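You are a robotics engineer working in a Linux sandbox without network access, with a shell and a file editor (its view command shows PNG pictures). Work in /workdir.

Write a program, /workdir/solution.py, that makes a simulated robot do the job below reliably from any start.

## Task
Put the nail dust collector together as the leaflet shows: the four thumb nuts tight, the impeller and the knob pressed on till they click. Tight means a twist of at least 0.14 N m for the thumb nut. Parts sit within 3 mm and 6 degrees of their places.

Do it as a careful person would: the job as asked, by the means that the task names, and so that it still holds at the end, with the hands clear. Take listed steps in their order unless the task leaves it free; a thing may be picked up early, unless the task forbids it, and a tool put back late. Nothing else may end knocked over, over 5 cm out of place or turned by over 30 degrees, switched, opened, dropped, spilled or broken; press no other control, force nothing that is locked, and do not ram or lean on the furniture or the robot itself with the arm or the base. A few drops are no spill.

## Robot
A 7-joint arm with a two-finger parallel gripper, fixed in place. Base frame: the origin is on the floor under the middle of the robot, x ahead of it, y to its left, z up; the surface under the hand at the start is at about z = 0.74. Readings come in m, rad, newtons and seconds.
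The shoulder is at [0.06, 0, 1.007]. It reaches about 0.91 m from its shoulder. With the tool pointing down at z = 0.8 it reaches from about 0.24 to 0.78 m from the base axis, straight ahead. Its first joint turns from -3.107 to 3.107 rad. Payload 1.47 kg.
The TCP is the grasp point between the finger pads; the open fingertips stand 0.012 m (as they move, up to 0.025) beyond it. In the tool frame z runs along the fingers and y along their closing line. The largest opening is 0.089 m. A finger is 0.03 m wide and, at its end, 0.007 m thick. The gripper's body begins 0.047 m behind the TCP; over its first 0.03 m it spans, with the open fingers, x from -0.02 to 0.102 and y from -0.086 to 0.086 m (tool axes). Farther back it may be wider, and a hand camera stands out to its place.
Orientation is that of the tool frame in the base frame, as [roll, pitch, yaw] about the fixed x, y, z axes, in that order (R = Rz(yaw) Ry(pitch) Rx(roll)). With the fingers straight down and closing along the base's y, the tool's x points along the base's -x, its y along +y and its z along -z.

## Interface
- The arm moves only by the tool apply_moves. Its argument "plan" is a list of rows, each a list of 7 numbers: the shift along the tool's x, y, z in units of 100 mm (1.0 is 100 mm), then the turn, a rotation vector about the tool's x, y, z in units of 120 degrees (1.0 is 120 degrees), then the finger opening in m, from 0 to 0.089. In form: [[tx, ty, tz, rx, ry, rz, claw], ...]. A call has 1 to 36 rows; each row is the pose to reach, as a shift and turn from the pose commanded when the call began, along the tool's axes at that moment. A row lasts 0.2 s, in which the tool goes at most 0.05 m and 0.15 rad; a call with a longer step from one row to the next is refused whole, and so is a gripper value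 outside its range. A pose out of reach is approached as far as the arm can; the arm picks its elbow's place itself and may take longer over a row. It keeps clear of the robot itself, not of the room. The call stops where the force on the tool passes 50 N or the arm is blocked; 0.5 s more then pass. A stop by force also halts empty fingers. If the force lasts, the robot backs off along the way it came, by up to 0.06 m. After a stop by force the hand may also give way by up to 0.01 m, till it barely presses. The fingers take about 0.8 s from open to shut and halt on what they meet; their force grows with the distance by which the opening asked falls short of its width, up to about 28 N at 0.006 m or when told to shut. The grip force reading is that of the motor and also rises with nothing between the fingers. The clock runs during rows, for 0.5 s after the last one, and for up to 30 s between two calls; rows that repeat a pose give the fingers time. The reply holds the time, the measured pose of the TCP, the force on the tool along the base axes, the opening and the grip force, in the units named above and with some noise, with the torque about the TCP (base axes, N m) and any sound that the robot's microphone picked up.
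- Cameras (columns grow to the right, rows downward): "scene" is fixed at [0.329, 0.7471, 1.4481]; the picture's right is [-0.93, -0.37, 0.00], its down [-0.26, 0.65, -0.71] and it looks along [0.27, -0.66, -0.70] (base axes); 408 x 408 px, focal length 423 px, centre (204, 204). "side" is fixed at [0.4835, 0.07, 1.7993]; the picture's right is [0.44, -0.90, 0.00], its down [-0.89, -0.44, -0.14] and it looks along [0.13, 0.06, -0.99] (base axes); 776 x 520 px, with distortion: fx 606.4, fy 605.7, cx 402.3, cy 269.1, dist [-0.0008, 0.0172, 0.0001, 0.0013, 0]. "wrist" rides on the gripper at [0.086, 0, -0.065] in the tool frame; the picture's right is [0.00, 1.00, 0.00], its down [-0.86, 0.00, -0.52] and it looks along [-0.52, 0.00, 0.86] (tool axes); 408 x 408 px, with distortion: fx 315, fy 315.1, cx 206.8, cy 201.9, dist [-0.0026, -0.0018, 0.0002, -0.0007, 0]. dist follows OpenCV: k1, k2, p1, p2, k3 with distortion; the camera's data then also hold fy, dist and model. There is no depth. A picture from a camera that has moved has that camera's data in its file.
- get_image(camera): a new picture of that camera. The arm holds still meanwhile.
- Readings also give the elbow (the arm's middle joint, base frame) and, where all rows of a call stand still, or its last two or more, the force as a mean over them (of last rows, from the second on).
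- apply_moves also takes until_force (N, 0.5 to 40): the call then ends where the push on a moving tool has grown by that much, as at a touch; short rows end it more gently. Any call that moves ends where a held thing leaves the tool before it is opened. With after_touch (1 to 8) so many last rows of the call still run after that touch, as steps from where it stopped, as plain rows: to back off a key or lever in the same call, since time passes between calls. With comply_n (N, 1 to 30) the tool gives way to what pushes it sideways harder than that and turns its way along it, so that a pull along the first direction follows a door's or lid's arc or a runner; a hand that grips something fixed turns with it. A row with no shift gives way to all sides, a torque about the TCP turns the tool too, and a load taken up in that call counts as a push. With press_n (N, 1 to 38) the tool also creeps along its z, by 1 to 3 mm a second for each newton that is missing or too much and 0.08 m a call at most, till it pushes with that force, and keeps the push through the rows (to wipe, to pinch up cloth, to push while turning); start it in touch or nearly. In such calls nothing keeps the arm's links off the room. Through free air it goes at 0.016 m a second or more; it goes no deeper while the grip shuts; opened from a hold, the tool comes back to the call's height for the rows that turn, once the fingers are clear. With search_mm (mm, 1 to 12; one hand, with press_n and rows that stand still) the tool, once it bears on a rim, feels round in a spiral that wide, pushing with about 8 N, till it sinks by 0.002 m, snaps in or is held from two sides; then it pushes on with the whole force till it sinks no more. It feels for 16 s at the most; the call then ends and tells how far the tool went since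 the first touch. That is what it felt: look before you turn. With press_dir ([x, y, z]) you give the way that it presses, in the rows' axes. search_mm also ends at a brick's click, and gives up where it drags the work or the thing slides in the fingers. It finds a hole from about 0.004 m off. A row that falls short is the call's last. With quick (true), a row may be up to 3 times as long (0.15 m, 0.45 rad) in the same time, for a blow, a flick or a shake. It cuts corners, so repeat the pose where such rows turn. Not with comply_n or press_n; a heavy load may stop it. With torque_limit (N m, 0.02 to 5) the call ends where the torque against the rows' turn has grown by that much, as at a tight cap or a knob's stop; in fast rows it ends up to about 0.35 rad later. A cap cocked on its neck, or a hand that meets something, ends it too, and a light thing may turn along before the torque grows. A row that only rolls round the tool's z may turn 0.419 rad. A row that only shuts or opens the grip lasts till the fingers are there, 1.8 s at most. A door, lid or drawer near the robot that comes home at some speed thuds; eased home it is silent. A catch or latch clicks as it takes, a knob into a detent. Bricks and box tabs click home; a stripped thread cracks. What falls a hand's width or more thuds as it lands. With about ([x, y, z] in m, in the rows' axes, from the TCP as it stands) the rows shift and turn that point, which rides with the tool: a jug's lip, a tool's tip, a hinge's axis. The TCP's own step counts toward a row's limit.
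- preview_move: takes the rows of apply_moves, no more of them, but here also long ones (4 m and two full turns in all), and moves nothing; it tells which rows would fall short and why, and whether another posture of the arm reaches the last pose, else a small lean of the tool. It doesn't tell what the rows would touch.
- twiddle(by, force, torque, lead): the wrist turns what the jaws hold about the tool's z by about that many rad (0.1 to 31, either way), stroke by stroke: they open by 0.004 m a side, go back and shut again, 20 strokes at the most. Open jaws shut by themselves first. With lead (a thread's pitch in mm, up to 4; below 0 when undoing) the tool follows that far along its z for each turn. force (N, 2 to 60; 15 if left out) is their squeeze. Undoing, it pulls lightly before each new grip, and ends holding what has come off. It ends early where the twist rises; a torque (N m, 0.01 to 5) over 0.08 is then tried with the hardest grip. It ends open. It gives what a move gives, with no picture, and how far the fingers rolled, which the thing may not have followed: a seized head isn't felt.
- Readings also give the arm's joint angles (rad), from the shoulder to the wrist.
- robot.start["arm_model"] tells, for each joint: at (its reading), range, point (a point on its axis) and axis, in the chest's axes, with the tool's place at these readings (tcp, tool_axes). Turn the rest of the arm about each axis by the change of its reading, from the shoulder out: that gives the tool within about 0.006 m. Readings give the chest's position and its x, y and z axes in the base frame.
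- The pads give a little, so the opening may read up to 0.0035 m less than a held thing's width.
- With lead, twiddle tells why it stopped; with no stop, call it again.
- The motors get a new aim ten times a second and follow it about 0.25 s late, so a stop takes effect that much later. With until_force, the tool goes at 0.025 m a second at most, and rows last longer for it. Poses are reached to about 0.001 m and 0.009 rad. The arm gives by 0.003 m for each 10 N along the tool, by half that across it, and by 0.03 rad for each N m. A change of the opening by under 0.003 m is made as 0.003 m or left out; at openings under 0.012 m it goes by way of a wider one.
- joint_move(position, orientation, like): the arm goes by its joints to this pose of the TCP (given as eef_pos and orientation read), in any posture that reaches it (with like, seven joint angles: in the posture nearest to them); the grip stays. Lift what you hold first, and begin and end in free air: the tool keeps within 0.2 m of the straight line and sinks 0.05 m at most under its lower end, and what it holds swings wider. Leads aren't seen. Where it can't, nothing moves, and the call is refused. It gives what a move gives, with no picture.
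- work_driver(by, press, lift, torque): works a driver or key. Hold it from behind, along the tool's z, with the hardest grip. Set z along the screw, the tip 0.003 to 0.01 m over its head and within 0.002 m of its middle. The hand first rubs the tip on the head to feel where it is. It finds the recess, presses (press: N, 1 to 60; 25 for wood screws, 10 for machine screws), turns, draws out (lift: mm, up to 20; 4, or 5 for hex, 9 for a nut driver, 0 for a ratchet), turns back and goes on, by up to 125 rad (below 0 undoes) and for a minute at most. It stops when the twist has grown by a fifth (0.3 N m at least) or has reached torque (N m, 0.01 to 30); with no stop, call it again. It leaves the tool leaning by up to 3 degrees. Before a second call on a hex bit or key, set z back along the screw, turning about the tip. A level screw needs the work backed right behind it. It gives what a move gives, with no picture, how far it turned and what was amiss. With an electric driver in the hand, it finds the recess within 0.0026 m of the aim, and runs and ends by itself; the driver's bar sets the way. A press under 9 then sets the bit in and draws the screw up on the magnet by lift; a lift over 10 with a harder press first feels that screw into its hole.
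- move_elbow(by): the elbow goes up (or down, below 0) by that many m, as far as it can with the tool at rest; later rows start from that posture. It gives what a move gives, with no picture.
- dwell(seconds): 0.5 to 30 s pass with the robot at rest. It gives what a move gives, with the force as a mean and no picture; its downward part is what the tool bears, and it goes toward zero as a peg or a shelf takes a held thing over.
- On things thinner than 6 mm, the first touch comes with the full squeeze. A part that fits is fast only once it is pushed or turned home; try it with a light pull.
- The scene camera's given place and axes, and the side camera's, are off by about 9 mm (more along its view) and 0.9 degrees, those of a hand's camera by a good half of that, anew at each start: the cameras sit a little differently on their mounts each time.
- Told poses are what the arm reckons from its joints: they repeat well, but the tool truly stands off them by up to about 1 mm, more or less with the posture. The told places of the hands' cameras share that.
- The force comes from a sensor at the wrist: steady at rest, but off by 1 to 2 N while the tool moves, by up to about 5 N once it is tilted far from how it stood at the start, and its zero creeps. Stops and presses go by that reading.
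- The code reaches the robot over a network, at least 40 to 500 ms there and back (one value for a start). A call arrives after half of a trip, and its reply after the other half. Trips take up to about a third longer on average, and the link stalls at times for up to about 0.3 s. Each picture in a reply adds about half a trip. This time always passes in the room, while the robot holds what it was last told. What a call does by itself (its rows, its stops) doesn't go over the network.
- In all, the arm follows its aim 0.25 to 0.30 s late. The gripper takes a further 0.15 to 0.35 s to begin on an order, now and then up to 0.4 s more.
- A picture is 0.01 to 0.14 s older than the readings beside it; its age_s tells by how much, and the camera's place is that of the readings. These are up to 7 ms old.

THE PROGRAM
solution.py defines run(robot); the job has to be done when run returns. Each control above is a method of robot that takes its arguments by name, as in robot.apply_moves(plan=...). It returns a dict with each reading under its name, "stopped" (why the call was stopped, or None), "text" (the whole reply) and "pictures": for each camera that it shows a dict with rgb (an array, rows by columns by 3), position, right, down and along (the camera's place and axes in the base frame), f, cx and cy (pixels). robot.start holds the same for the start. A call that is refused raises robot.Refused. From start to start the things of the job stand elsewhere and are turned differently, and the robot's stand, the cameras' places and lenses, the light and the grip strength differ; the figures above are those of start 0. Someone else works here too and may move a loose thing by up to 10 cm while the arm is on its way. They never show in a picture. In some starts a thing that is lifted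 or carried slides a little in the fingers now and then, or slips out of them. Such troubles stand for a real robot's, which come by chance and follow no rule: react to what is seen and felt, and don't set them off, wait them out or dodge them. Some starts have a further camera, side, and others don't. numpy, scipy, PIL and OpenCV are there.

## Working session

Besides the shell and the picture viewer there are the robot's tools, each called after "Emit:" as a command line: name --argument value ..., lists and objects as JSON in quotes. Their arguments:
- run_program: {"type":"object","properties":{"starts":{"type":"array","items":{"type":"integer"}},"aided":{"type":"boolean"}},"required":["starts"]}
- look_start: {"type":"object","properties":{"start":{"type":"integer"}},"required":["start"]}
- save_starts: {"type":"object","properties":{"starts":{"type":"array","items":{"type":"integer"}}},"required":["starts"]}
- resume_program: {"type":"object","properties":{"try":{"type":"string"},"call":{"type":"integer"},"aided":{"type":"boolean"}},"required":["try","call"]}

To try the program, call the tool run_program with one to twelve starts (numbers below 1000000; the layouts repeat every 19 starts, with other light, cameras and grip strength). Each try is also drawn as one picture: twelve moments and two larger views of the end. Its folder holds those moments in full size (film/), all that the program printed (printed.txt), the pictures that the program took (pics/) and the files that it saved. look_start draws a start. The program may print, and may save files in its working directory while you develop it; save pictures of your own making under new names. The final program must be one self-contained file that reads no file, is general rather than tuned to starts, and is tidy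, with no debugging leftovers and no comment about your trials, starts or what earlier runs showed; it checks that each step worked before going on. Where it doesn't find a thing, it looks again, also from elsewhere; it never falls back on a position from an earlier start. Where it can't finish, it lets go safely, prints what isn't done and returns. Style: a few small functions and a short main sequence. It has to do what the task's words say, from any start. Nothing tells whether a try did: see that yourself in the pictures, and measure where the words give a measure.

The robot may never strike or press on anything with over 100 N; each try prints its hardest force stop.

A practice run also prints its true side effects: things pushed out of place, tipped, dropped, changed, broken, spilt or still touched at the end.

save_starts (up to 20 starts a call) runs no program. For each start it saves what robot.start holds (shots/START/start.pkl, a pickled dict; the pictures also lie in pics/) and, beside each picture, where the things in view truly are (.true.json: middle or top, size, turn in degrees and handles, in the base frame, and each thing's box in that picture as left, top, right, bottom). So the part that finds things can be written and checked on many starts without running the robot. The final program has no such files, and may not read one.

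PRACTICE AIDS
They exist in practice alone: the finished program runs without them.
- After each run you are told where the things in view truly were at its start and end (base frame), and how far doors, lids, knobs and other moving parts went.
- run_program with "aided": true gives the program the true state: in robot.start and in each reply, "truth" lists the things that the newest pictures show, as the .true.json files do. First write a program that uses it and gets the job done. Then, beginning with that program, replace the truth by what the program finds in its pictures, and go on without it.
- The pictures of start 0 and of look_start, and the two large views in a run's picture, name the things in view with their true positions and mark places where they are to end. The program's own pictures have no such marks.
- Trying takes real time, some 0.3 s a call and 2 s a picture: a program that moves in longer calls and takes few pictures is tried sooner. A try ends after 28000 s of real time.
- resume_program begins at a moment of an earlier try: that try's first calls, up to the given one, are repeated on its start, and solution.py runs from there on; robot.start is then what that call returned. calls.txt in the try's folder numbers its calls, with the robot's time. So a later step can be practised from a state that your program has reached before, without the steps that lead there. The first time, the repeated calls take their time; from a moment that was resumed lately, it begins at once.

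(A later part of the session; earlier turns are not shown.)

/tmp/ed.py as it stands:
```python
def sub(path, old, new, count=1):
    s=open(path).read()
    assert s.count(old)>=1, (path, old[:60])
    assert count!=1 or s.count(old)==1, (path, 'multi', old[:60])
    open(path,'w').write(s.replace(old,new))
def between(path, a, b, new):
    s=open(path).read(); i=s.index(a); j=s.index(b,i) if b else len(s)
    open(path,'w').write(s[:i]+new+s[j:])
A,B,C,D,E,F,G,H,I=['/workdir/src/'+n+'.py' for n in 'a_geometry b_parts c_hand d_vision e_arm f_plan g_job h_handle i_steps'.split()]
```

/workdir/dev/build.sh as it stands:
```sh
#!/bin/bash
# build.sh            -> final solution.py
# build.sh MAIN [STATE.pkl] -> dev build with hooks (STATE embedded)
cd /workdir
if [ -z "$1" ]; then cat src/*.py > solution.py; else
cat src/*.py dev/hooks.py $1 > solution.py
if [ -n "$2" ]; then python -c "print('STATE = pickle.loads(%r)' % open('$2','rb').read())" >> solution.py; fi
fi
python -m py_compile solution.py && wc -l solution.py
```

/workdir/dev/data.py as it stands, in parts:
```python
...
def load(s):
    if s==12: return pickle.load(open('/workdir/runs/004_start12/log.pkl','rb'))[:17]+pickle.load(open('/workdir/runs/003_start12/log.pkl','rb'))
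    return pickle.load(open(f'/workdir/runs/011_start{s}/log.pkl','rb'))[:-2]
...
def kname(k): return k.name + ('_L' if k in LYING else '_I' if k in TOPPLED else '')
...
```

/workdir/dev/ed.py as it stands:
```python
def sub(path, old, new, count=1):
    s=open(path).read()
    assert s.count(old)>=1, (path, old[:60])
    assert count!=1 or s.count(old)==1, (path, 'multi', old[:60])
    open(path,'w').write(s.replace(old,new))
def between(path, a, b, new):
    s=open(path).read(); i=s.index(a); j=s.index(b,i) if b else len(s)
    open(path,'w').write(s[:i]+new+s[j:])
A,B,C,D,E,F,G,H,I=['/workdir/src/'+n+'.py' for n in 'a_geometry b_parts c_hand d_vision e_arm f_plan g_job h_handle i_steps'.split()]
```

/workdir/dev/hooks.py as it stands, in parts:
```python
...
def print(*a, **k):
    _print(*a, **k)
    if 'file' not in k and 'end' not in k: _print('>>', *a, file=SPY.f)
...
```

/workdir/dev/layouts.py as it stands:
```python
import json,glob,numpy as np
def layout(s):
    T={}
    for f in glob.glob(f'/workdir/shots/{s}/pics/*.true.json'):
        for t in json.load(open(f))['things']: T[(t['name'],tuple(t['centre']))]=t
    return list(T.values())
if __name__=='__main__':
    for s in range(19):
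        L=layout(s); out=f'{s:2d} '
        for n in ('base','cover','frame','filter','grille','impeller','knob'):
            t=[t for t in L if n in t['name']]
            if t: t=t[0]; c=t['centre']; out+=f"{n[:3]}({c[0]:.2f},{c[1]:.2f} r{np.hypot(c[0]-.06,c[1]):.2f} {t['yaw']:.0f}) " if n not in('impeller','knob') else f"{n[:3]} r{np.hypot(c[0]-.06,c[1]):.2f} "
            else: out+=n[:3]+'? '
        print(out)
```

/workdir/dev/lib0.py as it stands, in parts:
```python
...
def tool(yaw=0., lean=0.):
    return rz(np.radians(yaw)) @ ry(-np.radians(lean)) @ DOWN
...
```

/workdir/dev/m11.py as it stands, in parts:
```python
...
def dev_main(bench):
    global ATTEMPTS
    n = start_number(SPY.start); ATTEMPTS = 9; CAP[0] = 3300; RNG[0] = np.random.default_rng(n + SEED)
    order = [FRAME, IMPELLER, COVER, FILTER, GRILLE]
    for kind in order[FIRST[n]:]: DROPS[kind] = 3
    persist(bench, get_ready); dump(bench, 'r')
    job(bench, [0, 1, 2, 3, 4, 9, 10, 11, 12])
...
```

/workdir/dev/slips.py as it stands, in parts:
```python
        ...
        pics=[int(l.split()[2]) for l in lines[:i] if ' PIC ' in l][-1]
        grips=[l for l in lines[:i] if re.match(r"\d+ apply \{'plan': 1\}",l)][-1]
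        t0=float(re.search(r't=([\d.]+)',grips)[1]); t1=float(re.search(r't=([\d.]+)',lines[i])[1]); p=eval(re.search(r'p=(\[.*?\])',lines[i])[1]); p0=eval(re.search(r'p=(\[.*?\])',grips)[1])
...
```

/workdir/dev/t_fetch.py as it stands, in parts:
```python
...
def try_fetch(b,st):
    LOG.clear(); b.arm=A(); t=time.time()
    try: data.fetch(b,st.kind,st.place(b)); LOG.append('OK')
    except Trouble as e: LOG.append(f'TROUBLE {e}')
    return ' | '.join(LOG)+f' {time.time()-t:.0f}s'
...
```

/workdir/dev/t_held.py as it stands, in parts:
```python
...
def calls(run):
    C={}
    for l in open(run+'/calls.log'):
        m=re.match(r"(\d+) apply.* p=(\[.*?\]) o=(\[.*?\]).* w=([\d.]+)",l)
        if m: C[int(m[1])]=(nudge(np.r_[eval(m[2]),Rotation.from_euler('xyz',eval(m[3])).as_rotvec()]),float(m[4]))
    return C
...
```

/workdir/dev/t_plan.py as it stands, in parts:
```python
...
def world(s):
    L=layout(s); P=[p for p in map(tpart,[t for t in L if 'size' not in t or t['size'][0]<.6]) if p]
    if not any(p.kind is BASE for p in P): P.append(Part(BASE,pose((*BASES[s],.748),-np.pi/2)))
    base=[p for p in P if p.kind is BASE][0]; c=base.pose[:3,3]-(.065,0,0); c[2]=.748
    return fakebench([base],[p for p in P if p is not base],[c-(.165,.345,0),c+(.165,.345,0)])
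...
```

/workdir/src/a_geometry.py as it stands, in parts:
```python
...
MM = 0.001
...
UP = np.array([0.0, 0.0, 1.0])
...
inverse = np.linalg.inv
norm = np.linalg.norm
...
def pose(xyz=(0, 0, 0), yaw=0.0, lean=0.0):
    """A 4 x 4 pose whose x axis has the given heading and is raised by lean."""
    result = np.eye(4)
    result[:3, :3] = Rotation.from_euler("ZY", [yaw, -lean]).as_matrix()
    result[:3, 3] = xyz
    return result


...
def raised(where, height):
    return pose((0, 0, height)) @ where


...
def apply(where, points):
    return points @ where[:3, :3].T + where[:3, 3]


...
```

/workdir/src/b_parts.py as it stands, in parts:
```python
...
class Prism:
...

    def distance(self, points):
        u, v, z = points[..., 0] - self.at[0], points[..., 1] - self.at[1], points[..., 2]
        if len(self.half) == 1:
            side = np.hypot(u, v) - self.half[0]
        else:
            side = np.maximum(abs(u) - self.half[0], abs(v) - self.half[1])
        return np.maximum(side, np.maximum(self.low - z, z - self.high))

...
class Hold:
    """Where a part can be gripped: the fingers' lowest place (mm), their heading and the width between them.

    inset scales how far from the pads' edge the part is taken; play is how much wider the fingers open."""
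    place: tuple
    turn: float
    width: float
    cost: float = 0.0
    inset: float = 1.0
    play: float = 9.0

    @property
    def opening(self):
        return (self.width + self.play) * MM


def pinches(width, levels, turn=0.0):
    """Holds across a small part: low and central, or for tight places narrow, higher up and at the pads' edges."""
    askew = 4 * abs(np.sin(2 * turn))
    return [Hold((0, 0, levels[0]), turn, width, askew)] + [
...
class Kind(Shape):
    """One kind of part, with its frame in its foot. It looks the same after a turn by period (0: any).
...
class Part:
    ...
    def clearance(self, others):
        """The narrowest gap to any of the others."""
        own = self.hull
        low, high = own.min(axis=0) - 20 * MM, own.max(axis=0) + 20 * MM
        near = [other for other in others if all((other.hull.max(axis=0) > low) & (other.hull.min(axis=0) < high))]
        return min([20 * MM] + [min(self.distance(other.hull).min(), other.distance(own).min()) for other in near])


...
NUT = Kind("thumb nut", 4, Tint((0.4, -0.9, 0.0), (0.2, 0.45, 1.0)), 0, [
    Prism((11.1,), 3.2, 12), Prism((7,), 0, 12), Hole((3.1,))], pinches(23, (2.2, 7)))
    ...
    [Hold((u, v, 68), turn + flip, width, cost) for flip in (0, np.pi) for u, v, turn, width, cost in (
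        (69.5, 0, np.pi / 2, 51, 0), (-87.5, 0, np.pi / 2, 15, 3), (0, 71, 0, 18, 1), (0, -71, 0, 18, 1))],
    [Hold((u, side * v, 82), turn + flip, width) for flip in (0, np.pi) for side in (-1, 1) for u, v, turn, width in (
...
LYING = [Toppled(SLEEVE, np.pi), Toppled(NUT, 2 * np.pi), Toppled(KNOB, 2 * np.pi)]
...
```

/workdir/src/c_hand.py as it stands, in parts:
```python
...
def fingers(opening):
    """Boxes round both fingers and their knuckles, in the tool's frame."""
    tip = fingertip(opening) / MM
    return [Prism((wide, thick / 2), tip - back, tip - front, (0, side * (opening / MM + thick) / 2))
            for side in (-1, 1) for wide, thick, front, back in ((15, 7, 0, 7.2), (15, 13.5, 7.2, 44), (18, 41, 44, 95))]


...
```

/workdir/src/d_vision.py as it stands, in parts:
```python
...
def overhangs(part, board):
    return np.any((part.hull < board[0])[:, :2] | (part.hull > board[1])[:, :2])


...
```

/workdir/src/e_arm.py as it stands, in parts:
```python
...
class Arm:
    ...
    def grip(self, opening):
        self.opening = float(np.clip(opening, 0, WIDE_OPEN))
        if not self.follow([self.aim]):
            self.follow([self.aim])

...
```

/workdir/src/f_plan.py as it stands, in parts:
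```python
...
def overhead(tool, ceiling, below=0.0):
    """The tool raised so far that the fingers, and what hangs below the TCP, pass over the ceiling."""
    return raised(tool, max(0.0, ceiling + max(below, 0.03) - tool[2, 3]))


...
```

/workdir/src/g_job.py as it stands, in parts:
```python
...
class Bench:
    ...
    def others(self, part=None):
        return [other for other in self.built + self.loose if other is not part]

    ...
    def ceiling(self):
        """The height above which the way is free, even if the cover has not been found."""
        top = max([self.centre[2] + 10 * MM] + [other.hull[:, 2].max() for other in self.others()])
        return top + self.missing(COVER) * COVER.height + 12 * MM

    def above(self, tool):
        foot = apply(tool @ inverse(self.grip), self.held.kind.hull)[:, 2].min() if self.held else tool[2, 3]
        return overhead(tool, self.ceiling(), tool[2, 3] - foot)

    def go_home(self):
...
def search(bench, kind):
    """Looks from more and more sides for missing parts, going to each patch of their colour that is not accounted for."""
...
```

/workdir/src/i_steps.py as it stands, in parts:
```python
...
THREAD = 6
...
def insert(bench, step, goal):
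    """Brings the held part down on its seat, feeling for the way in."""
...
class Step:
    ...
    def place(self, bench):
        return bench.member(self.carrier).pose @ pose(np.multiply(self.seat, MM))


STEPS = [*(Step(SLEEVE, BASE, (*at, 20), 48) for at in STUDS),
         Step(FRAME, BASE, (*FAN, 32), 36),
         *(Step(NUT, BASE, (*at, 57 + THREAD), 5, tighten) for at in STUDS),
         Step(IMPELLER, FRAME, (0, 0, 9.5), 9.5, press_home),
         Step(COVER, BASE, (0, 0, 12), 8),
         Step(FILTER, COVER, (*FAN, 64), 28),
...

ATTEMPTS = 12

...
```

Emit:
resume_program --try "027_start311" --call 361 --aided true

```text
start 311: the program ran to its end; ended at 1361 s after 4 calls; force stops 0; side effects: dc cover is still touched; picture: runs/028_start311/film.png
truly, at the start (base frame, m): damper sleeve middle [0.562, 0.227, 0.754], turned -89.0 degrees; damper sleeve middle [0.504, 0.17, 0.754], turned 52.0 degrees; damper sleeve middle [0.544, 0.161, 0.754], turned 46.0 degrees; damper sleeve middle [0.506, 0.227, 0.754], turned -29.0 degrees; fan frame middle [0.48, 0.422, 0.76], turned 172.0 degrees; collector cover middle [0.678, 0.387, 0.799], turned -90.0 degrees; pleated filter middle [0.688, -0.083, 0.758], turned -90.0 degrees; intake grille middle [0.487, -0.108, 0.758], turned 126.0 degrees; thumb nut middle [0.566, 0.321, 0.754], turned 153.0 degrees; thumb nut middle [0.624, 0.021, 0.754], turned -16.0 degrees; thumb nut middle [0.491, 0.07, 0.754], turned -16.0 degrees; thumb nut middle [0.562, 0.016, 0.754], turned -143.0 degrees; impeller middle [0.493, 0.307, 0.761], turned -90.0 degrees; speed knob middle [0.513, 0.012, 0.756], turned -69.0 degrees; collector work board middle [0.603, 0.152, 0.744], turned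 -90.0 degrees; collector base middle [0.668, 0.152, 0.782], turned -90.0 degrees
truly, at the end (base frame, m): damper sleeve middle [0.707, 0.129, 0.774], turned 84.0 degrees; damper sleeve middle [0.626, 0.128, 0.774], turned -12.0 degrees; fan frame middle [0.667, 0.17, 0.792], turned -179.0 degrees; collector cover middle [0.671, 0.211, 0.92], turned -74.0 degrees; pleated filter middle [0.69, -0.083, 0.758], turned -90.0 degrees; intake grille middle [0.489, -0.108, 0.758], turned 126.0 degrees; thumb nut middle [0.626, 0.129, 0.811], turned -4.0 degrees; thumb nut middle [0.708, 0.129, 0.811], turned -148.0 degrees; impeller middle [0.667, 0.17, 0.802], turned -120.0 degrees; speed knob middle [0.515, 0.012, 0.756], turned -69.0 degrees; collector base middle [0.667, 0.152, 0.782], turned -89.0 degrees; collector work board middle [0.605, 0.152, 0.744], turned -90.0 degrees; collector leaflet middle [0.942, 0.13, 0.873], turned -101.0 degrees
t: 1357.6
eef_pos: [0.6007, 0.16, 0.9389]
orientation: [3.089, -0.085, 1.593]
wrist_force: [2.8, 7.9, 15.6]
torque: [2.73, -0.41, 0.16]
gripper_width: 0.0181
grip_force: 27.6
joint angles: [-0.101, 0.305, 0.41, 1.782, -0.061, 1.005, -1.274]
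elbow: [0.1961, 0.007, 1.2721]
joints allow a turn about the tool's z of: [4.363, -2.269]
chest position: [-0.0003, 0.0001, 1.0069]
chest axes: [[1.0, 0.0, 0.0004], [0.0, 1.0, -0.0001], [-0.0004, 0.0001, 1.0]]
t: 1361.0
eef_pos: [0.6007, 0.1595, 0.9393]
orientation: [3.091, -0.084, 1.593]
wrist_force: [2.5, 6.9, 16.4]
mean force: [2.6, 7.08, 16.3]
torque: [2.63, -0.37, 0.15]
gripper_width: 0.0181
grip_force: 28.6
joint angles: [-0.101, 0.307, 0.408, 1.78, -0.061, 1.009, -1.274]
elbow: [0.1961, 0.007, 1.2721]
chest position: [-0.0002, 0.0001, 1.0069]
chest axes: [[1.0, 0.0, 0.0003], [0.0, 1.0, -0.0001], [-0.0003, 0.0001, 1.0]]
```

```bash
cd /workdir; dev/build.sh >/dev/null; ls runs/028_start311 runs/028_start311/pics | head -30; rm -f v/a.png; python - <<'EOF'
import pickle,cv2,numpy as np
p=pickle.load(open('/workdir/runs/028_start311/p.pkl','rb'))
ims=[]
for k,v in p.items():
    im=v['rgb'][...,::-1]
    if k=='wrist': im=im[::-1,::-1]
    if k=='scene': im=im[100:330,60:290]
    if k=='side': im=im[20:420,150:550]
    ims.append(cv2.resize(np.ascontiguousarray(im),(520,520),interpolation=cv2.INTER_CUBIC))
cv2.imwrite('/workdir/v/a.png',np.hstack(ims))
EOF
grep -h -A8 '"collector cover"\|cover' runs/028_start311/pics/*true.json 2>/dev/null | head -c 900
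```

```text
runs/028_start311:
calls.txt
film
film.png
p.pkl
pics
printed.txt
solution.py

runs/028_start311/pics:
417_wrist.json
417_wrist.png
418_scene.json
418_scene.png
419_side.json
419_side.png
```

View /workdir/v/a.png

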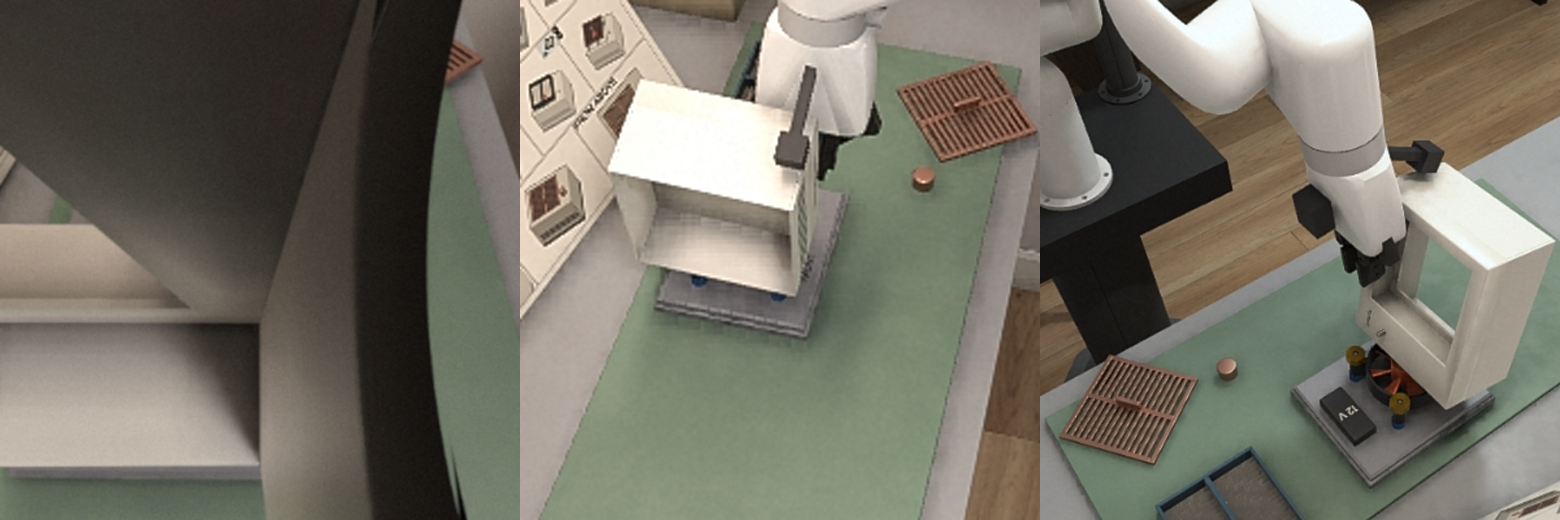

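```bash
cd /workdir
python - <<'EOF'
import re,glob,numpy as np
from scipy.spatial.transform import Rotation as R
for f in sorted(glob.glob('/workdir/runs/02[36]_*/calls.log')):
    s=open(f).read()
    if '== 10 ' not in s or '== 9 ' not in s: continue
    s=s[s.index('== 9 '):s.index('== 10 ')]
    rows=[]
    for l in s.split('\n'):
        m=re.search(r' o=(\[.*?\]) F=(\[.*?\]) T=(\[.*?\]) w=([\d.]+)',l)
        if m: rows.append([np.array(eval(x)) for x in m.groups()])
    held=[r for r in rows[-6:-3]]; free=rows[-2:]
    F=np.mean([r[1] for r in held],0)-np.mean([r[1] for r in free],0); T=np.mean([r[2] for r in held],0)-np.mean([r[2] for r in free],0)
    fits=[l for l in s.split('\n') if re.search(r'fit#\d+ cover',l)]
    rot=[re.search(r'cover ([\d.]+) d=(\[.*?\]) r=(\[.*?\])',l).groups() for l in fits[-7:-1]]
    big=max(rot,key=lambda r:float(r[0])+0.001*abs(np.array(eval(r[2]))).max())
    print(f[14:26],'w',held[-1][3],'yaw',round(held[-1][0][2],1),'lean',round(-held[-1][0][1],2),'Fz',F[2].round(1),'com dx,dy mm',(np.array([-T[1],T[0]])/F[2]*1000).round(0),big)
EOF
```

```text
023_start120 w 0.0178 yaw -1.6 lean -0.0 Fz -2.8 com dx,dy mm [35.  4.] ('0.90', '[0.3, -0.3, -1.4]', '[-0.0, -1.2, 0.2]')
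023_start121 w 0.018 yaw 1.6 lean -0.04 Fz -2.8 com dx,dy mm [ 73. -17.] ('0.95', '[-0.1, 0.3, 0.3]', '[-0.1, 0.0, -0.0]')
023_start122 w 0.0512 yaw 0.0 lean -0.0 Fz -3.2 com dx,dy mm [-20.  45.] ('0.89', '[0.1, -0.0, -0.3]', '[0.2, -0.1, -0.0]')
023_start124 w 0.0513 yaw 0.0 lean -0.01 Fz -2.6 com dx,dy mm [10. 31.] ('0.87', '[-0.1, 0.0, 0.2]', '[0.2, 0.1, -0.1]')
023_start125 w 0.0179 yaw 1.6 lean 0.17 Fz -2.6 com dx,dy mm [-79. -21.] ('0.89', '[0.8, 0.3, -1.8]', '[0.4, -1.9, -0.2]')
023_start126 w 0.0513 yaw 0.0 lean -0.0 Fz -3.1 com dx,dy mm [ 4. 50.] ('0.97', '[-0.4, 0.3, 0.3]', '[0.1, -0.0, -0.0]')
023_start127 w 0.0179 yaw 1.6 lean 0.17 Fz -2.6 com dx,dy mm [89. -8.] ('0.91', '[0.1, 0.4, -0.4]', '[0.0, -0.2, -0.1]')
023_start128 w 0.0513 yaw -0.0 lean -0.01 Fz -2.7 com dx,dy mm [26. 39.] ('0.88', '[0.1, -0.3, 0.1]', '[0.0, -0.6, 0.3]')
023_start129 w 0.018 yaw -1.6 lean 0.32 Fz -2.6 com dx,dy mm [ 73. -14.] ('0.96', '[0.0, 0.3, -0.5]', '[-0.1, -0.4, -0.1]')
023_start130 w 0.0181 yaw 1.6 lean -0.0 Fz -2.9 com dx,dy mm [ 62. -10.] ('0.99', '[-0.1, 0.0, -0.0]', '[0.1, -0.1, -0.1]')
023_start131 w 0.0512 yaw 0.0 lean 0.31 Fz -3.0 com dx,dy mm [-7. 54.] ('0.94', '[-0.1, 0.5, -0.1]', '[-0.2, 0.4, -0.2]')
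026_start208 w 0.0513 yaw 0.0 lean 0.32 Fz -2.5 com dx,dy mm [-11.  32.] ('0.95', '[-0.1, 0.1, -0.6]', '[0.3, 0.3, 0.1]')
026_start209 w 0.0512 yaw 0.0 lean 0.17 Fz -2.9 com dx,dy mm [ 8. 66.] ('0.92', '[-0.2, 0.3, -0.2]', '[0.3, 0.0, 0.1]')
026_start210 w 0.0153 yaw 0.0 lean 0.54 Fz -2.7 com dx,dy mm [ 48. -87.] ('0.97', '[2.2, -0.0, -1.9]', '[0.6, -0.9, 0.3]')
026_start211 w 0.0512 yaw 0.0 lean 0.44 Fz -3.2 com dx,dy mm [-13.  58.] ('0.91', '[0.1, -0.5, -0.2]', '[-0.1, -0.0, -0.0]')
026_start212 w 0.0184 yaw 1.6 lean 0.79 Fz -2.6 com dx,dy mm [ 70. -10.] ('0.91', '[-0.1, -0.1, -0.3]', '[0.2, -0.2, 0.2]')
026_start213 w 0.0179 yaw 1.6 lean 0.0 Fz -2.9 com dx,dy mm [70. -9.] ('0.95', '[0.1, -0.6, 0.7]', '[0.2, 0.0, -0.1]')
026_start214 w 0.0179 yaw -1.6 lean -0.01 Fz -3.0 com dx,dy mm [52. 15.] ('0.92', '[1.9, 0.2, -1.2]', '[-0.1, -0.3, -0.2]')
026_start215 w 0.0179 yaw -1.6 lean -0.0 Fz -2.9 com dx,dy mm [62. 17.] ('0.93', '[-1.5, -1.3, 0.8]', '[-0.2, -0.1, 0.1]')
026_start216 w 0.018 yaw 1.6 lean -0.01 Fz -2.8 com dx,dy mm [ 67. -16.] ('0.95', '[-0.6, 0.6, 0.3]', '[-0.0, 0.3, 0.1]')
026_start217 w 0.0513 yaw 0.0 lean -0.0 Fz -2.1 com dx,dy mm [ 1. 58.] ('0.97', '[-0.1, -0.3, -0.4]', '[0.2, -0.1, 0.1]')
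026_start218 w 0.0181 yaw -1.6 lean 0.0 Fz -2.8 com dx,dy mm [54. 18.] ('0.88', '[-0.9, 1.3, -0.2]', '[0.2, -0.0, 0.2]')
026_start219 w 0.0512 yaw 0.0 lean -0.0 Fz -2.8 com dx,dy mm [20. 42.] ('0.89', '[-0.1, 0.4, 0.3]', '[0.3, -0.1, -0.1]')
```

```bash
cd /workdir; for r in 026_start214 026_start218 026_start213 023_start129; do echo $r; awk '/^== 9 /{f=1} /^== 10 /{f=0} f' runs/$r/calls.log | grep "^[0-9]* apply" | tail -7 | sed -E "s/ q=.*//; s/apply \{'plan': /A/; s/ t=[0-9.]*//" | cut -c1-160; done
```

```text
026_start214
130 A1} p=[0.6043, 0.3261, 0.8403] o=[3.14, 0.007, -0.001] F=[0.0, -0.6, 1.4] T=[-0.1, 0.33, 0.09] w=0.0179
131 A4, 'until_force': 7} p=[0.6042, 0.3255, 0.8532] o=[3.134, 0.009, -0.002] F=[0.2, -0.3, -2.7] T=[-0.15, 0.07, 0.01] w=0.0179
132 A24} p=[0.645, 0.2009, 0.9193] o=[3.14, 0.007, -1.565] F=[0.9, -0.5, -2.4] T=[0.11, 0.33, 0.01] w=0.0179
134 A11, 'until_force': 5} p=[0.6462, 0.2003, 0.8706] o=[3.14, 0.007, -1.564] F=[0.3, -0.1, -2.5] T=[0.06, 0.26, 0.0] w=0.0179
136 A23, 'until_force': 3} p=[0.6465, 0.2017, 0.8527] o=[-3.14, 0.01, -1.565] F=[1.5, -0.3, -1.7] T=[0.05, 0.18, -0.04] w=0.0179
137 A1} p=[0.6466, 0.2016, 0.8527] o=[3.14, 0.019, -1.566] F=[0.4, -0.4, 0.6] T=[0.07, 0.06, 0.01] w=0.0269
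138 A7} p=[0.6468, 0.2014, 0.888] o=[3.141, 0.019, -1.566] F=[0.5, -0.1, 0.3] T=[0.03, 0.07, 0.0] w=0.0269
026_start218
124 A1} p=[0.6082, 0.3938, 0.8418] o=[-3.14, 0.002, 0.0] F=[-0.5, -0.2, 2.5] T=[-0.09, 0.15, -0.01] w=0.0181
125 A3, 'until_force': 7} p=[0.6084, 0.3932, 0.8537] o=[3.14, 0.003, 0.0] F=[-0.1, 0.4, -2.2] T=[-0.27, 0.02, 0.0] w=0.0181
126 A24} p=[0.6467, 0.2505, 0.9208] o=[3.136, -0.002, -1.569] F=[-0.1, 0.5, -2.0] T=[-0.04, 0.2, 0.0] w=0.0181
128 A11, 'until_force': 5} p=[0.6463, 0.2521, 0.8718] o=[-3.14, -0.005, -1.567] F=[0.3, 0.4, -1.9] T=[-0.02, 0.23, 0.01] w=0.0181
130 A22, 'until_force': 3} p=[0.6464, 0.2515, 0.8541] o=[-3.138, -0.002, -1.567] F=[0.1, 0.3, -1.4] T=[0.05, 0.13, -0.03] w=0.0181
131 A1} p=[0.6466, 0.2516, 0.8542] o=[-3.138, -0.002, -1.567] F=[-0.1, 0.3, 0.7] T=[-0.05, 0.0, 0.01] w=0.0269
132 A8} p=[0.6471, 0.251, 0.889] o=[-3.138, -0.002, -1.567] F=[-0.1, 0.5, 0.8] T=[-0.07, 0.0, 0.0] w=0.0269
026_start213
116 A1} p=[0.609, 0.3874, 0.8407] o=[-3.138, 0.004, 1.573] F=[0.3, -0.3, 0.4] T=[-0.19, 0.22, -0.08] w=0.0179
117 A4, 'until_force': 7} p=[0.6088, 0.3877, 0.8518] o=[-3.131, 0.004, 1.574] F=[0.4, -0.6, -3.4] T=[0.16, 0.29, -0.01] w=0.0179
118 A19} p=[0.5973, 0.1523, 0.9203] o=[3.138, -0.005, 1.566] F=[0.5, -0.6, -3.1] T=[0.16, 0.3, -0.01] w=0.0179
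120 A12, 'until_force': 5} p=[0.5969, 0.1523, 0.8689] o=[3.138, -0.005, 1.566] F=[0.5, -0.6, -2.9] T=[0.15, 0.3, -0.01] w=0.0179
122 A23, 'until_force': 3} p=[0.5979, 0.1526, 0.8527] o=[3.138, 0.004, 1.569] F=[0.6, -0.6, -2.7] T=[0.15, 0.25, 0.01] w=0.0179
123 A1} p=[0.598, 0.1525, 0.8529] o=[3.136, 0.002, 1.569] F=[0.6, -0.7, -0.1] T=[0.12, 0.09, -0.01] w=0.027
124 A8} p=[0.5984, 0.1525, 0.888] o=[3.138, 0.002, 1.569] F=[0.5, -0.8, -0.3] T=[0.14, 0.09, -0.01] w=0.027
023_start129
329 A12, 'until_force': 5} p=[0.6435, 0.1528, 0.8733] o=[-3.138, -0.304, -1.573] F=[-0.3, 0.0, -2.9] T=[0.0, 0.18, 0.05] w=0.018
331 A22, 'until_force': 3} p=[0.6428, 0.1516, 0.8613] o=[-3.138, -0.316, -1.58] F=[-0.8, 0.1, -2.4] T=[0.05, 0.24, 0.09] w=0.018
333 A3} p=[0.6434, 0.1517, 0.8732] o=[-3.135, -0.316, -1.581] F=[-0.4, 0.0, -3.0] T=[-0.01, 0.16, 0.05] w=0.018
334 A2, 'until_force': 5} p=[0.6433, 0.1519, 0.8732] o=[-3.135, -0.316, -1.581] F=[-0.4, -0.1, -2.8] T=[0.01, 0.16, 0.05] w=0.018
336 A23, 'until_force': 3} p=[0.643, 0.1518, 0.8563] o=[-3.134, -0.318, -1.573] F=[-0.2, 0.2, -1.9] T=[0.08, 0.09, 0.04] w=0.018
337 A1} p=[0.6433, 0.1517, 0.8563] o=[-3.134, -0.318, -1.573] F=[-0.2, -0.2, 0.0] T=[-0.02, -0.01, 0.04] w=0.0266
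338 A8} p=[0.6431, 0.1522, 0.8917] o=[-3.134, -0.318, -1.573] F=[-0.1, -0.2, -0.2] T=[-0.02, 0.0, 0.04] w=0.0266
```

```bash
cd /workdir; cat dev/t_plan.py | head -30; grep -n "grip\[2, 3\]\|below" src/*.py | cut -c1-170; cp -r src /tmp/src_027; (python dev/t_fetch.py 0 1 2 3 4 5 6 7 8 9 > /tmp/f0a.txt 2>&1 & python dev/t_fetch.py 10 11 12 13 14 15 16 17 18 > /tmp/f0b.txt 2>&1; wait); cat /tmp/f0a.txt /tmp/f0b.txt | sed 's/ cover//g; s/, /,/g' | cut -c1-230
```

```text
import sys,time; sys.path.insert(0,'/workdir/dev')
from data import *
from layouts import layout
BASES={0:(.718,.102),2:(.768,.302),3:(.718,.202),5:(.718,.202),6:(.718,.152),7:(.668,.152),10:(.668,.102),13:(.718,.152),17:(.718,.152),18:(.618,.302)}
def world(s):
    L=layout(s); P=[p for p in map(tpart,[t for t in L if 'size' not in t or t['size'][0]<.6]) if p]
    if not any(p.kind is BASE for p in P): P.append(Part(BASE,pose((*BASES[s],.748),-np.pi/2)))
    base=[p for p in P if p.kind is BASE][0]; c=base.pose[:3,3]-(.065,0,0); c[2]=.748
    return fakebench([base],[p for p in P if p is not base],[c-(.165,.345,0),c+(.165,.345,0)])
if __name__=='__main__':
  for s in map(int,sys.argv[1:]):
    b=world(s); out=f'{s}: '; t=time.time()
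    for st in STEPS:
        k=st.kind; seat=st.place(b); c=sorted([p for p in b.loose if p.kind is k],key=lambda p:norm(p.middle-seat[:3,3]))
        if not c: out+=' none'; b.built.append(Part(k,seat)); continue
        for p in c:
            r=plan_grip(b,p,[seat])
            if r: break
        if r is None: out+=f' {k.name[:3]}:FAIL'
        else:
            g,h,a,bb=r
            w=sum(not reachable(T,0) for T in passage(overhead(a@g,b.ceiling(),g[2,3]),overhead(bb@g,b.ceiling(),g[2,3])))
            out+=f' {k.name[:3]}:{tilt(g)/DEG:.0f}'+(f'/h{k.holds.index(h)}' if k.holds.index(h) else '')+(f'!{w}' if w else '')
        p.pose=seat; b.loose.remove(p)
        if k is NUT:
            p.pose=raised(seat,-THREAD*MM)
            try: g,f,l=plan_strokes(p.pose,b.others()); out+=f'[{tilt(g)/DEG:.0f},{(f-l)/DEG:.0f}]'
            except Trouble: out+='[FAIL]'
        b.built.append(p)
    print(out,round(time.time()-t),flush=True)
src/d_vision.py:150:    """A grid in the plane of the kind's upper face, and weights: above 0 on that face, below 0 just beside it."""
src/d_vision.py:175:    """Points that show the kind's colour and points beside them that do not, with weights above and below 0."""
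src/f_plan.py:13:def overhead(tool, ceiling, below=0.0):
src/f_plan.py:14:    """The tool raised so far that the fingers, and what hangs below the TCP, pass over the ceiling."""
src/f_plan.py:15:    return raised(tool, max(0.0, ceiling + max(below, 0.03) - tool[2, 3]))
src/f_plan.py:18:def rate(bench, tool, opening, part=None, below=0.0):
src/f_plan.py:20:    if not (reachable(tool) and reachable(overhead(tool, bench.ceiling(), below), 4 * MM)):
src/f_plan.py:46:            return rate(bench, where @ grip, hold.opening, part, grip[2, 3] if seats else 0.0)
src/h_handle.py:76:    return max(spots, key=lambda spot: rate(bench, spot @ grip, opening, below=grip[2, 3]))
0 pick h0 lean10 at[0.722,0.35] y-100 rate11.6 | OK 0s
1 pick h1 lean32 at[0.626,0.62] y-7 rate11.4 | OK 0s
2 pick h8 lean46 at[0.778,0.537] y-90 rate11.1 | drag [0.692,0.511] | pick h0 lean25 at[0.692,0.511] y-90 rate11.5 | OK 3s
3 pick h6 lean39 at[0.743,0.523] y180 rate10.3 | put [0.568,0.437] y-90 | pick h0 lean0 at[0.568,0.437] y-90 rate11.6 | OK 3s
4 pick h7 lean0 at[0.678,0.387] y-90 rate11.5 | OK 0s
5 pick h2 lean18 at[0.72,0.42] y79 rate11.5 | put [0.608,0.397] y0 | pick h3 lean0 at[0.608,0.397] y0 rate11.6 | OK 4s
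6 pick h4 lean39 at[0.709,0.424] y92 rate10.6 | put [0.628,0.367] y-150 | pick h0 lean0 at[0.628,0.367] y-150 rate11.2 | OK 5s
7 pick h7 lean0 at[0.678,0.387] y-90 rate11.5 | OK 0s
8 pick h0 lean0 at[0.628,0.437] y-90 rate11.6 | OK 0s
9 pick h2 lean39 at[0.746,0.49] y83 rate11.3 | put [0.588,0.467] y0 | pick h3 lean0 at[0.588,0.467] y0 rate11.6 | OK 4s
10 pick h0 lean0 at[0.658,0.426] y-171 rate11.0 | OK 0s
11 pick h6 lean10 at[0.633,0.504] y-179 rate11.6 | OK 0s
12 pick h0 lean0 at[0.649,0.348] y-94 rate11.6 | OK 0s
13 pick h7 lean10 at[0.728,0.387] y-90 rate11.4 | OK 0s
14 pick h5 lean32 at[0.74,0.508] y98 rate10.8 | put [0.588,0.457] y180 | pick h0 lean0 at[0.588,0.457] y180 rate10.9 | OK 3s
15 pick h3 lean18 at[0.724,0.426] y3 rate11.6 | OK 0s
16 pick h7 lean0 at[0.728,0.337] y-90 rate11.4 | OK 0s
17 pick h7 lean10 at[0.728,0.387] y-90 rate11.4 | OK 0s
18 pick h0 lean18 at[0.628,0.537] y-90 rate11.5 | OK 0s
```

```bash
cd /workdir; cat > /tmp/e3.py <<'EOF'
exec(open('/workdir/dev/ed.py').read())
sub(B,'''    def distance(self, points):
        """How far points lie outside the body."""
''','''    @property
    def sag(self):
        """How far the body may dip when it slides or tilts in the fingers."""
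        return self.radius / 6

    def distance(self, points):
        """How far points lie outside the body."""
''')
sub(B,'(0, 71, 0, 18, 1), (0, -71, 0, 18, 1))]','(9, 71, 0, 18, 1), (9, -71, 0, 18, 1))]')
sub(F,'part, grip[2, 3] if seats else 0.0)','part, grip[2, 3] + part.kind.sag if seats else 0.0)')
sub(H,'below=grip[2, 3]))','below=grip[2, 3] + kind.sag))')
sub(G,'''        foot = apply(tool @ inverse(self.grip), self.held.kind.hull)[:, 2].min() if self.held else tool[2, 3]
        return overhead(tool, self.ceiling(), tool[2, 3] - foot)
''','''        if not self.held:
            return overhead(tool, self.ceiling())
        foot = apply(tool @ inverse(self.grip), self.held.kind.hull)[:, 2].min() - self.held.kind.sag
        return overhead(tool, self.ceiling(), tool[2, 3] - foot)
''')
sub(I,'ATTEMPTS = 12','ATTEMPTS = 9')
sub('/workdir/dev/t_plan.py','g[2,3])','g[2,3]+k.sag)',2)
EOF
python /tmp/e3.py; (python dev/t_fetch.py 0 1 2 3 4 5 6 7 8 9 > /tmp/f0a.txt 2>&1 & python dev/t_fetch.py 10 11 12 13 14 15 16 17 18 > /tmp/f0b.txt 2>&1; wait); cat /tmp/f0a.txt /tmp/f0b.txt | sed 's/ cover//g; s/, /,/g' | cut -c1-230;  (python dev/t_plan.py 0 1 2 3 4 5 6 7 8 9 > /tmp/f0a.txt 2>&1 & python dev/t_plan.py 10 11 12 13 14 15 16 17 18 > /tmp/f0b.txt 2>&1; wait); cat /tmp/f0a.txt /tmp/f0b.txt | sed -E 's/ (sle|thu):/ /g' | cut -c1-200
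```

```text
0 pick h0 lean10 at[0.722,0.35] y-100 rate11.6 | OK 0s
1 pick h1 lean32 at[0.626,0.62] y-7 rate11.4 | OK 0s
2 pick h8 lean46 at[0.778,0.537] y-90 rate11.1 | drag [0.692,0.511] | pick h0 lean25 at[0.692,0.511] y-90 rate11.5 | OK 6s
3 pick h6 lean39 at[0.743,0.523] y180 rate11.0 | put [0.568,0.437] y-90 | pick h0 lean0 at[0.568,0.437] y-90 rate11.6 | OK 3s
4 pick h7 lean0 at[0.678,0.387] y-90 rate11.5 | OK 0s
5 pick h2 lean18 at[0.72,0.42] y79 rate11.5 | put [0.608,0.397] y0 | pick h3 lean0 at[0.608,0.397] y0 rate11.6 | OK 6s
6 pick h4 lean39 at[0.709,0.424] y92 rate10.6 | put [0.628,0.367] y-150 | pick h0 lean0 at[0.628,0.367] y-150 rate11.2 | OK 6s
7 pick h7 lean0 at[0.678,0.387] y-90 rate11.5 | OK 0s
8 pick h0 lean0 at[0.628,0.437] y-90 rate11.6 | OK 0s
9 pick h5 lean32 at[0.746,0.49] y83 rate11.4 | put [0.588,0.447] y180 | pick h0 lean0 at[0.588,0.447] y180 rate10.9 | OK 3s
10 pick h0 lean0 at[0.658,0.426] y-171 rate11.0 | OK 0s
11 pick h6 lean10 at[0.633,0.504] y-179 rate11.6 | OK 0s
12 pick h0 lean0 at[0.649,0.348] y-94 rate11.6 | OK 0s
13 pick h7 lean10 at[0.728,0.387] y-90 rate11.4 | OK 0s
14 pick h5 lean32 at[0.74,0.508] y98 rate10.8 | put [0.588,0.457] y180 | pick h0 lean0 at[0.588,0.457] y180 rate10.9 | OK 4s
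15 pick h3 lean25 at[0.724,0.426] y3 rate11.5 | OK 0s
16 pick h7 lean0 at[0.728,0.337] y-90 rate11.4 | OK 0s
17 pick h7 lean10 at[0.728,0.387] y-90 rate11.4 | OK 0s
18 pick h0 lean18 at[0.628,0.537] y-90 rate11.5 | OK 0s
0:  10 0 0 0 fan:0/h3 10[10,150] 0[0,150] 0[0,150] 0[0,150] imp:0 cov:10 fil:0 gri:0 kno:0 8
1:  0 0 0 0 fan:10/h4 10[0,150] 0[0,150] 0[0,150] 0[0,150] imp:0 cov:32/h1 fil:0 gri:0 kno:0 8
2:  32 10 25 18 fan:32 32[39,70] 10[10,150] 25[32,90] 18[32,130] imp:18 cov:FAIL fil:25 gri:25 kno:10 14
3:  10 0 10 0 fan:10/h2 18[25,130] 0[0,150] 10[10,150] 0[0,150] imp:10 cov:FAIL fil:10 gri:0 kno:0 8
4:  0 0 0 0 fan:0 0[0,150] 0[0,150] 0[0,150] 0[0,150] imp:0 cov:0/h7 fil:0 gri:0 kno:0 8
5:  18 0 10 0 fan:10/h2 18[25,130] 0[0,150] 10[10,150] 0[0,150] imp:0 cov:FAIL fil:10 gri:0 kno:0 7
6:  10 0 10 0 fan:0 18[25,150] 0[0,150] 10[0,150] 0[0,150] imp:0 cov:FAIL fil:10 gri:0 kno:0 7
7:  0 0 0 0 fan:0/h3 0[0,150] 0[0,150] 0[0,150] 0[0,150] imp:0 cov:0/h7 fil:0 gri:0 kno:0 7
8:  0 0 0 0 fan:0/h5 0[0,150] 0[0,150] 0[0,150] 0[0,150] imp:0 cov:0 fil:0 gri:0 kno:0 9
9:  18 0 10 0 fan:18/h1 18[32,120] 0[0,150] 10[18,140] 0[0,150] imp:10 cov:FAIL fil:10 gri:10 kno:0 7
10:  0 0 0 0 fan:0/h3 0[0,150] 0[0,150] 0[0,150] 0[0,150] imp:0 cov:0 fil:0 gri:0 kno:0 7
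11:  10 0 0 0 fan:10/h5 0[0,150] 0[0,150] 0[0,150] 0[0,150] imp:0 cov:10/h6 fil:0 gri:0 kno:0 7
12:  0 0 0 0 fan:0/h3 0[0,150] 0[0,150] 0[0,150] 0[0,150] imp:0 cov:0 fil:0 gri:0 kno:0 7
13:  10 0 10 0 fan:0/h2 10[25,150] 0[0,150] 10[0,150] 0[0,150] imp:0 cov:10/h7 fil:0 gri:0 kno:0 7
14:  10 0 10 0 fan:0/h2 10[25,130] 0[0,150] 10[10,150] 0[0,150] imp:0 cov:FAIL fil:0 gri:0 kno:0 7
15:  10 0 10 0 fan:0/h1 10[25,150] 0[0,150] 10[0,150] 0[0,150] imp:0 cov:25/h3 fil:0 gri:0 kno:0 7
16:  10 0 0 0 fan:0/h1 10[10,150] 0[0,150] 0[0,150] 0[0,150] imp:0 cov:0/h7 fil:0 gri:0 kno:0 7
17:  10 0 10 0 fan:0/h1 10[25,150] 0[0,150] 10[0,150] 0[0,150] imp:0 cov:10/h7 fil:0 gri:0 kno:0 8
18:  0 0 0 0 fan:18/h3 0[0,150] 0[0,150] 0[0,150] 0[0,150] imp:0 cov:18 fil:0 gri:0 kno:0 6
```

```bash
cd /workdir; cat > dev/t_moved.py <<'EOF'
import sys; sys.path.insert(0,'/workdir/dev')
from t_fetch import *
rng=np.random.default_rng(int(sys.argv[1])); N=int(sys.argv[2]); n=bad=0
for i in range(N):
    s=int(rng.choice([2,2,3,9,14,5,6,1,12,0,15])); b=world(s); k=int(rng.choice([0,3,4,5,8,9,10,10,10,11,12,13]))
    for st in STEPS[:k]:
        c=sorted([p for p in b.loose if p.kind is st.kind],key=lambda p:norm(p.middle-st.place(b)[:3,3]))
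        if c: b.loose.remove(c[0])
        b.built.append(Part(st.kind,raised(st.place(b),-THREAD*MM*(st.kind is NUT))))
    st=STEPS[k]; c=sorted([p for p in b.loose if p.kind is st.kind],key=lambda p:norm(p.middle-st.place(b)[:3,3]))
    if not c: continue
    p=c[0]; p0=p.pose
    for q in c[1:]: q.kind=Kind('x',1,q.kind.tint,0,q.kind.prisms)
    for _ in range(200):
        a=rng.uniform(0,2*np.pi); r=rng.uniform(.03,.1); p.pose=pose((r*np.cos(a),r*np.sin(a),0))@p0
        if p.clearance(b.others(p))>.004 and np.all(abs(p.middle-b.centre)[:2]<(.155,.335)) : break
    else: continue
    at=p.pose[:2,3].round(3).tolist(); out=try_fetch(b,st); n+=1
    if 'TROUBLE' in out: bad+=1; print(s,st.kind.name,at,'r=%.3f'%norm(np.subtract(at,(.06,0))),out[-150:],flush=True)
print(n,bad)
EOF
(timeout 500 python dev/t_moved.py 1 130 > /tmp/m1.txt 2>&1 & timeout 500 python dev/t_moved.py 2 130 > /tmp/m2.txt 2>&1; wait); cat /tmp/m1.txt /tmp/m2.txt | cut -c1-220 | head -30
```

```text
15 thumb nut [0.722, 0.369] r=0.758 TROUBLE the thumb nut is out of reach 4s
2 cover [0.81, 0.589] r=0.954 TROUBLE the cover is out of reach 3s
15 thumb nut [0.667, 0.368] r=0.710 TROUBLE the thumb nut is out of reach 9s
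2 cover [0.814, 0.576] r=0.949 TROUBLE the cover is out of reach 4s
130 4
2 cover [0.854, 0.558] r=0.970 TROUBLE the cover is out of reach 4s
2 cover [0.828, 0.59] r=0.968 TROUBLE the cover is out of reach 4s
2 cover [0.781, 0.631] r=0.958 TROUBLE the cover is out of reach 3s
130 3
```

```bash
cd /workdir; cat > dev/t_roll.py <<'EOF'
import sys; sys.path.insert(0,'/workdir/dev')
from t_fetch import *
rng=np.random.default_rng(int(sys.argv[1])); N=int(sys.argv[2]); n=bad=0; only=list(map(int,sys.argv[3:]))
for i in range(N):
    s=int(rng.integers(19)); b=world(s); k=int(rng.choice([0,2,5,6,7,8,13]))
    for st in STEPS[:k+1]:
        c=sorted([p for p in b.loose if p.kind is st.kind],key=lambda p:norm(p.middle-st.place(b)[:3,3]))
        if c: b.loose.remove(c[0])
        b.built.append(Part(st.kind,raised(st.place(b),-THREAD*MM*(st.kind is NUT))))
    b.built.pop(); st=STEPS[k]
    for q in b.loose:
        if q.kind is st.kind: q.kind=Kind('x',1,q.kind.tint,0,q.kind.prisms,q.kind.holds)
    kind=[w for w in LYING if w.upright is st.kind][0] if rng.random()<.6 else st.kind
    base=b.built[0]
    while True:
        a=rng.uniform(0,2*np.pi); at=base.pose[:3,3]+(rng.uniform(-.16,.1),rng.uniform(-.16,.16),0); p=Part(kind,pose(at,a+np.pi/2+rng.normal()*.7))
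        if p.clearance(b.others())>.002 and base.distance(at+UP*.005)>.01 and not overhangs(p,b.board): break
    for _ in range(int(rng.uniform(0,150))):
        q=Part(kind,pose((np.cos(a)*MM,np.sin(a)*MM,0))@p.pose)
        if q.clearance(b.others())<.0003 or overhangs(q,b.board): break
        p=q
    if only and i not in only: continue
    near=min(b.others(),key=lambda o:p.clearance([o])); room=p.clearance([near]); b.loose.append(p)
    at=p.pose[:2,3].round(3).tolist(); out=try_fetch(b,st); n+=1
    if 'TROUBLE' in out or only: bad+='TROUBLE' in out; print(i,'L',s,kname(kind),at,'r=%.3f'%norm(np.subtract(at,(.06,0))),near.kind.name,near in b.built,'%.1f'%(room/MM),out[-110:],flush=True)
    if i%10==0: print('..',n,bad,file=sys.stderr,flush=True)
print(n,bad)
EOF
(timeout 560 python dev/t_roll.py 1 150 > /tmp/m1.txt 2>/tmp/e1.txt & timeout 560 python dev/t_roll.py 2 150 > /tmp/m2.txt 2>/tmp/e2.txt; wait); tail -qn1 /tmp/e1.txt /tmp/e2.txt; cat /tmp/m1.txt /tmp/m2.txt | sed 's/TROUBLE.*is out/OUT/' | cut -c1-130 | head -50
```

```text
.. 121 8
.. 131 9
5 L 10 thumb nut_L [0.58, 0.079] r=0.526 base True 2.4 8, 0.377] y0 rate11.5 | put [0.458, 0.377] y0 | TROUBLE the thumb nut could
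14 L 5 knob [0.77, 0.327] r=0.782 cover True 18.7 OUT of reach 5s
36 L 11 knob_L [0.706, 0.372] r=0.745 cover True 11.2 OUT of reach 6s
43 L 1 sleeve_L [0.505, 0.118] r=0.460 grille False 0.7 608, -0.003] y0 rate11.8 | put [0.608, -0.003] y0 | TROUBLE the sleeve cou
55 L 17 sleeve [0.79, 0.283] r=0.783 cover False 2.0 OUT of reach 4s
76 L 15 thumb nut_L [0.734, 0.339] r=0.754 cover False 0.5 OUT of reach 5s
89 L 15 knob_L [0.809, 0.272] r=0.797 cover True 14.1 OUT of reach 4s
111 L 10 thumb nut_L [0.75, 0.207] r=0.720 base True 0.8 8, 0.377] y0 rate11.5 | put [0.458, 0.377] y0 | TROUBLE the thumb nut cou
15 L 0 knob [0.774, 0.209] r=0.744 cover True 0.6 OUT of reach 10s
38 L 12 thumb nut_L [0.529, 0.081] r=0.476 base True 1.1 8, 0.317] y0 rate10.8 | put [0.508, 0.317] y0 | TROUBLE the thumb nut cou
50 L 16 knob [0.756, 0.21] r=0.727 cover True 1.0 OUT of reach 8s
58 L 9 thumb nut_L [0.807, 0.374] r=0.835 cover False 0.8 OUT of reach 4s
66 L 12 thumb nut_L [0.541, -0.006] r=0.481 base True 0.5  -0.223] y0 rate11.4 | put [0.568, -0.223] y0 | TROUBLE the thumb nut co
85 L 9 thumb nut_L [0.754, 0.375] r=0.789 cover False 10.0 OUT of reach 4s
92 L 12 thumb nut_L [0.55, 0.204] r=0.531 base True 0.8 8, 0.317] y0 rate10.8 | put [0.508, 0.317] y0 | TROUBLE the thumb nut coul
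117 L 16 knob_L [0.803, -0.015] r=0.743 cover True 10.1 OUT of reach 5s
129 L 10 thumb nut_L [0.59, 0.25] r=0.586 base True 20.0 8, 0.377] y0 rate11.5 | put [0.458, 0.377] y0 | TROUBLE the thumb nut cou
```

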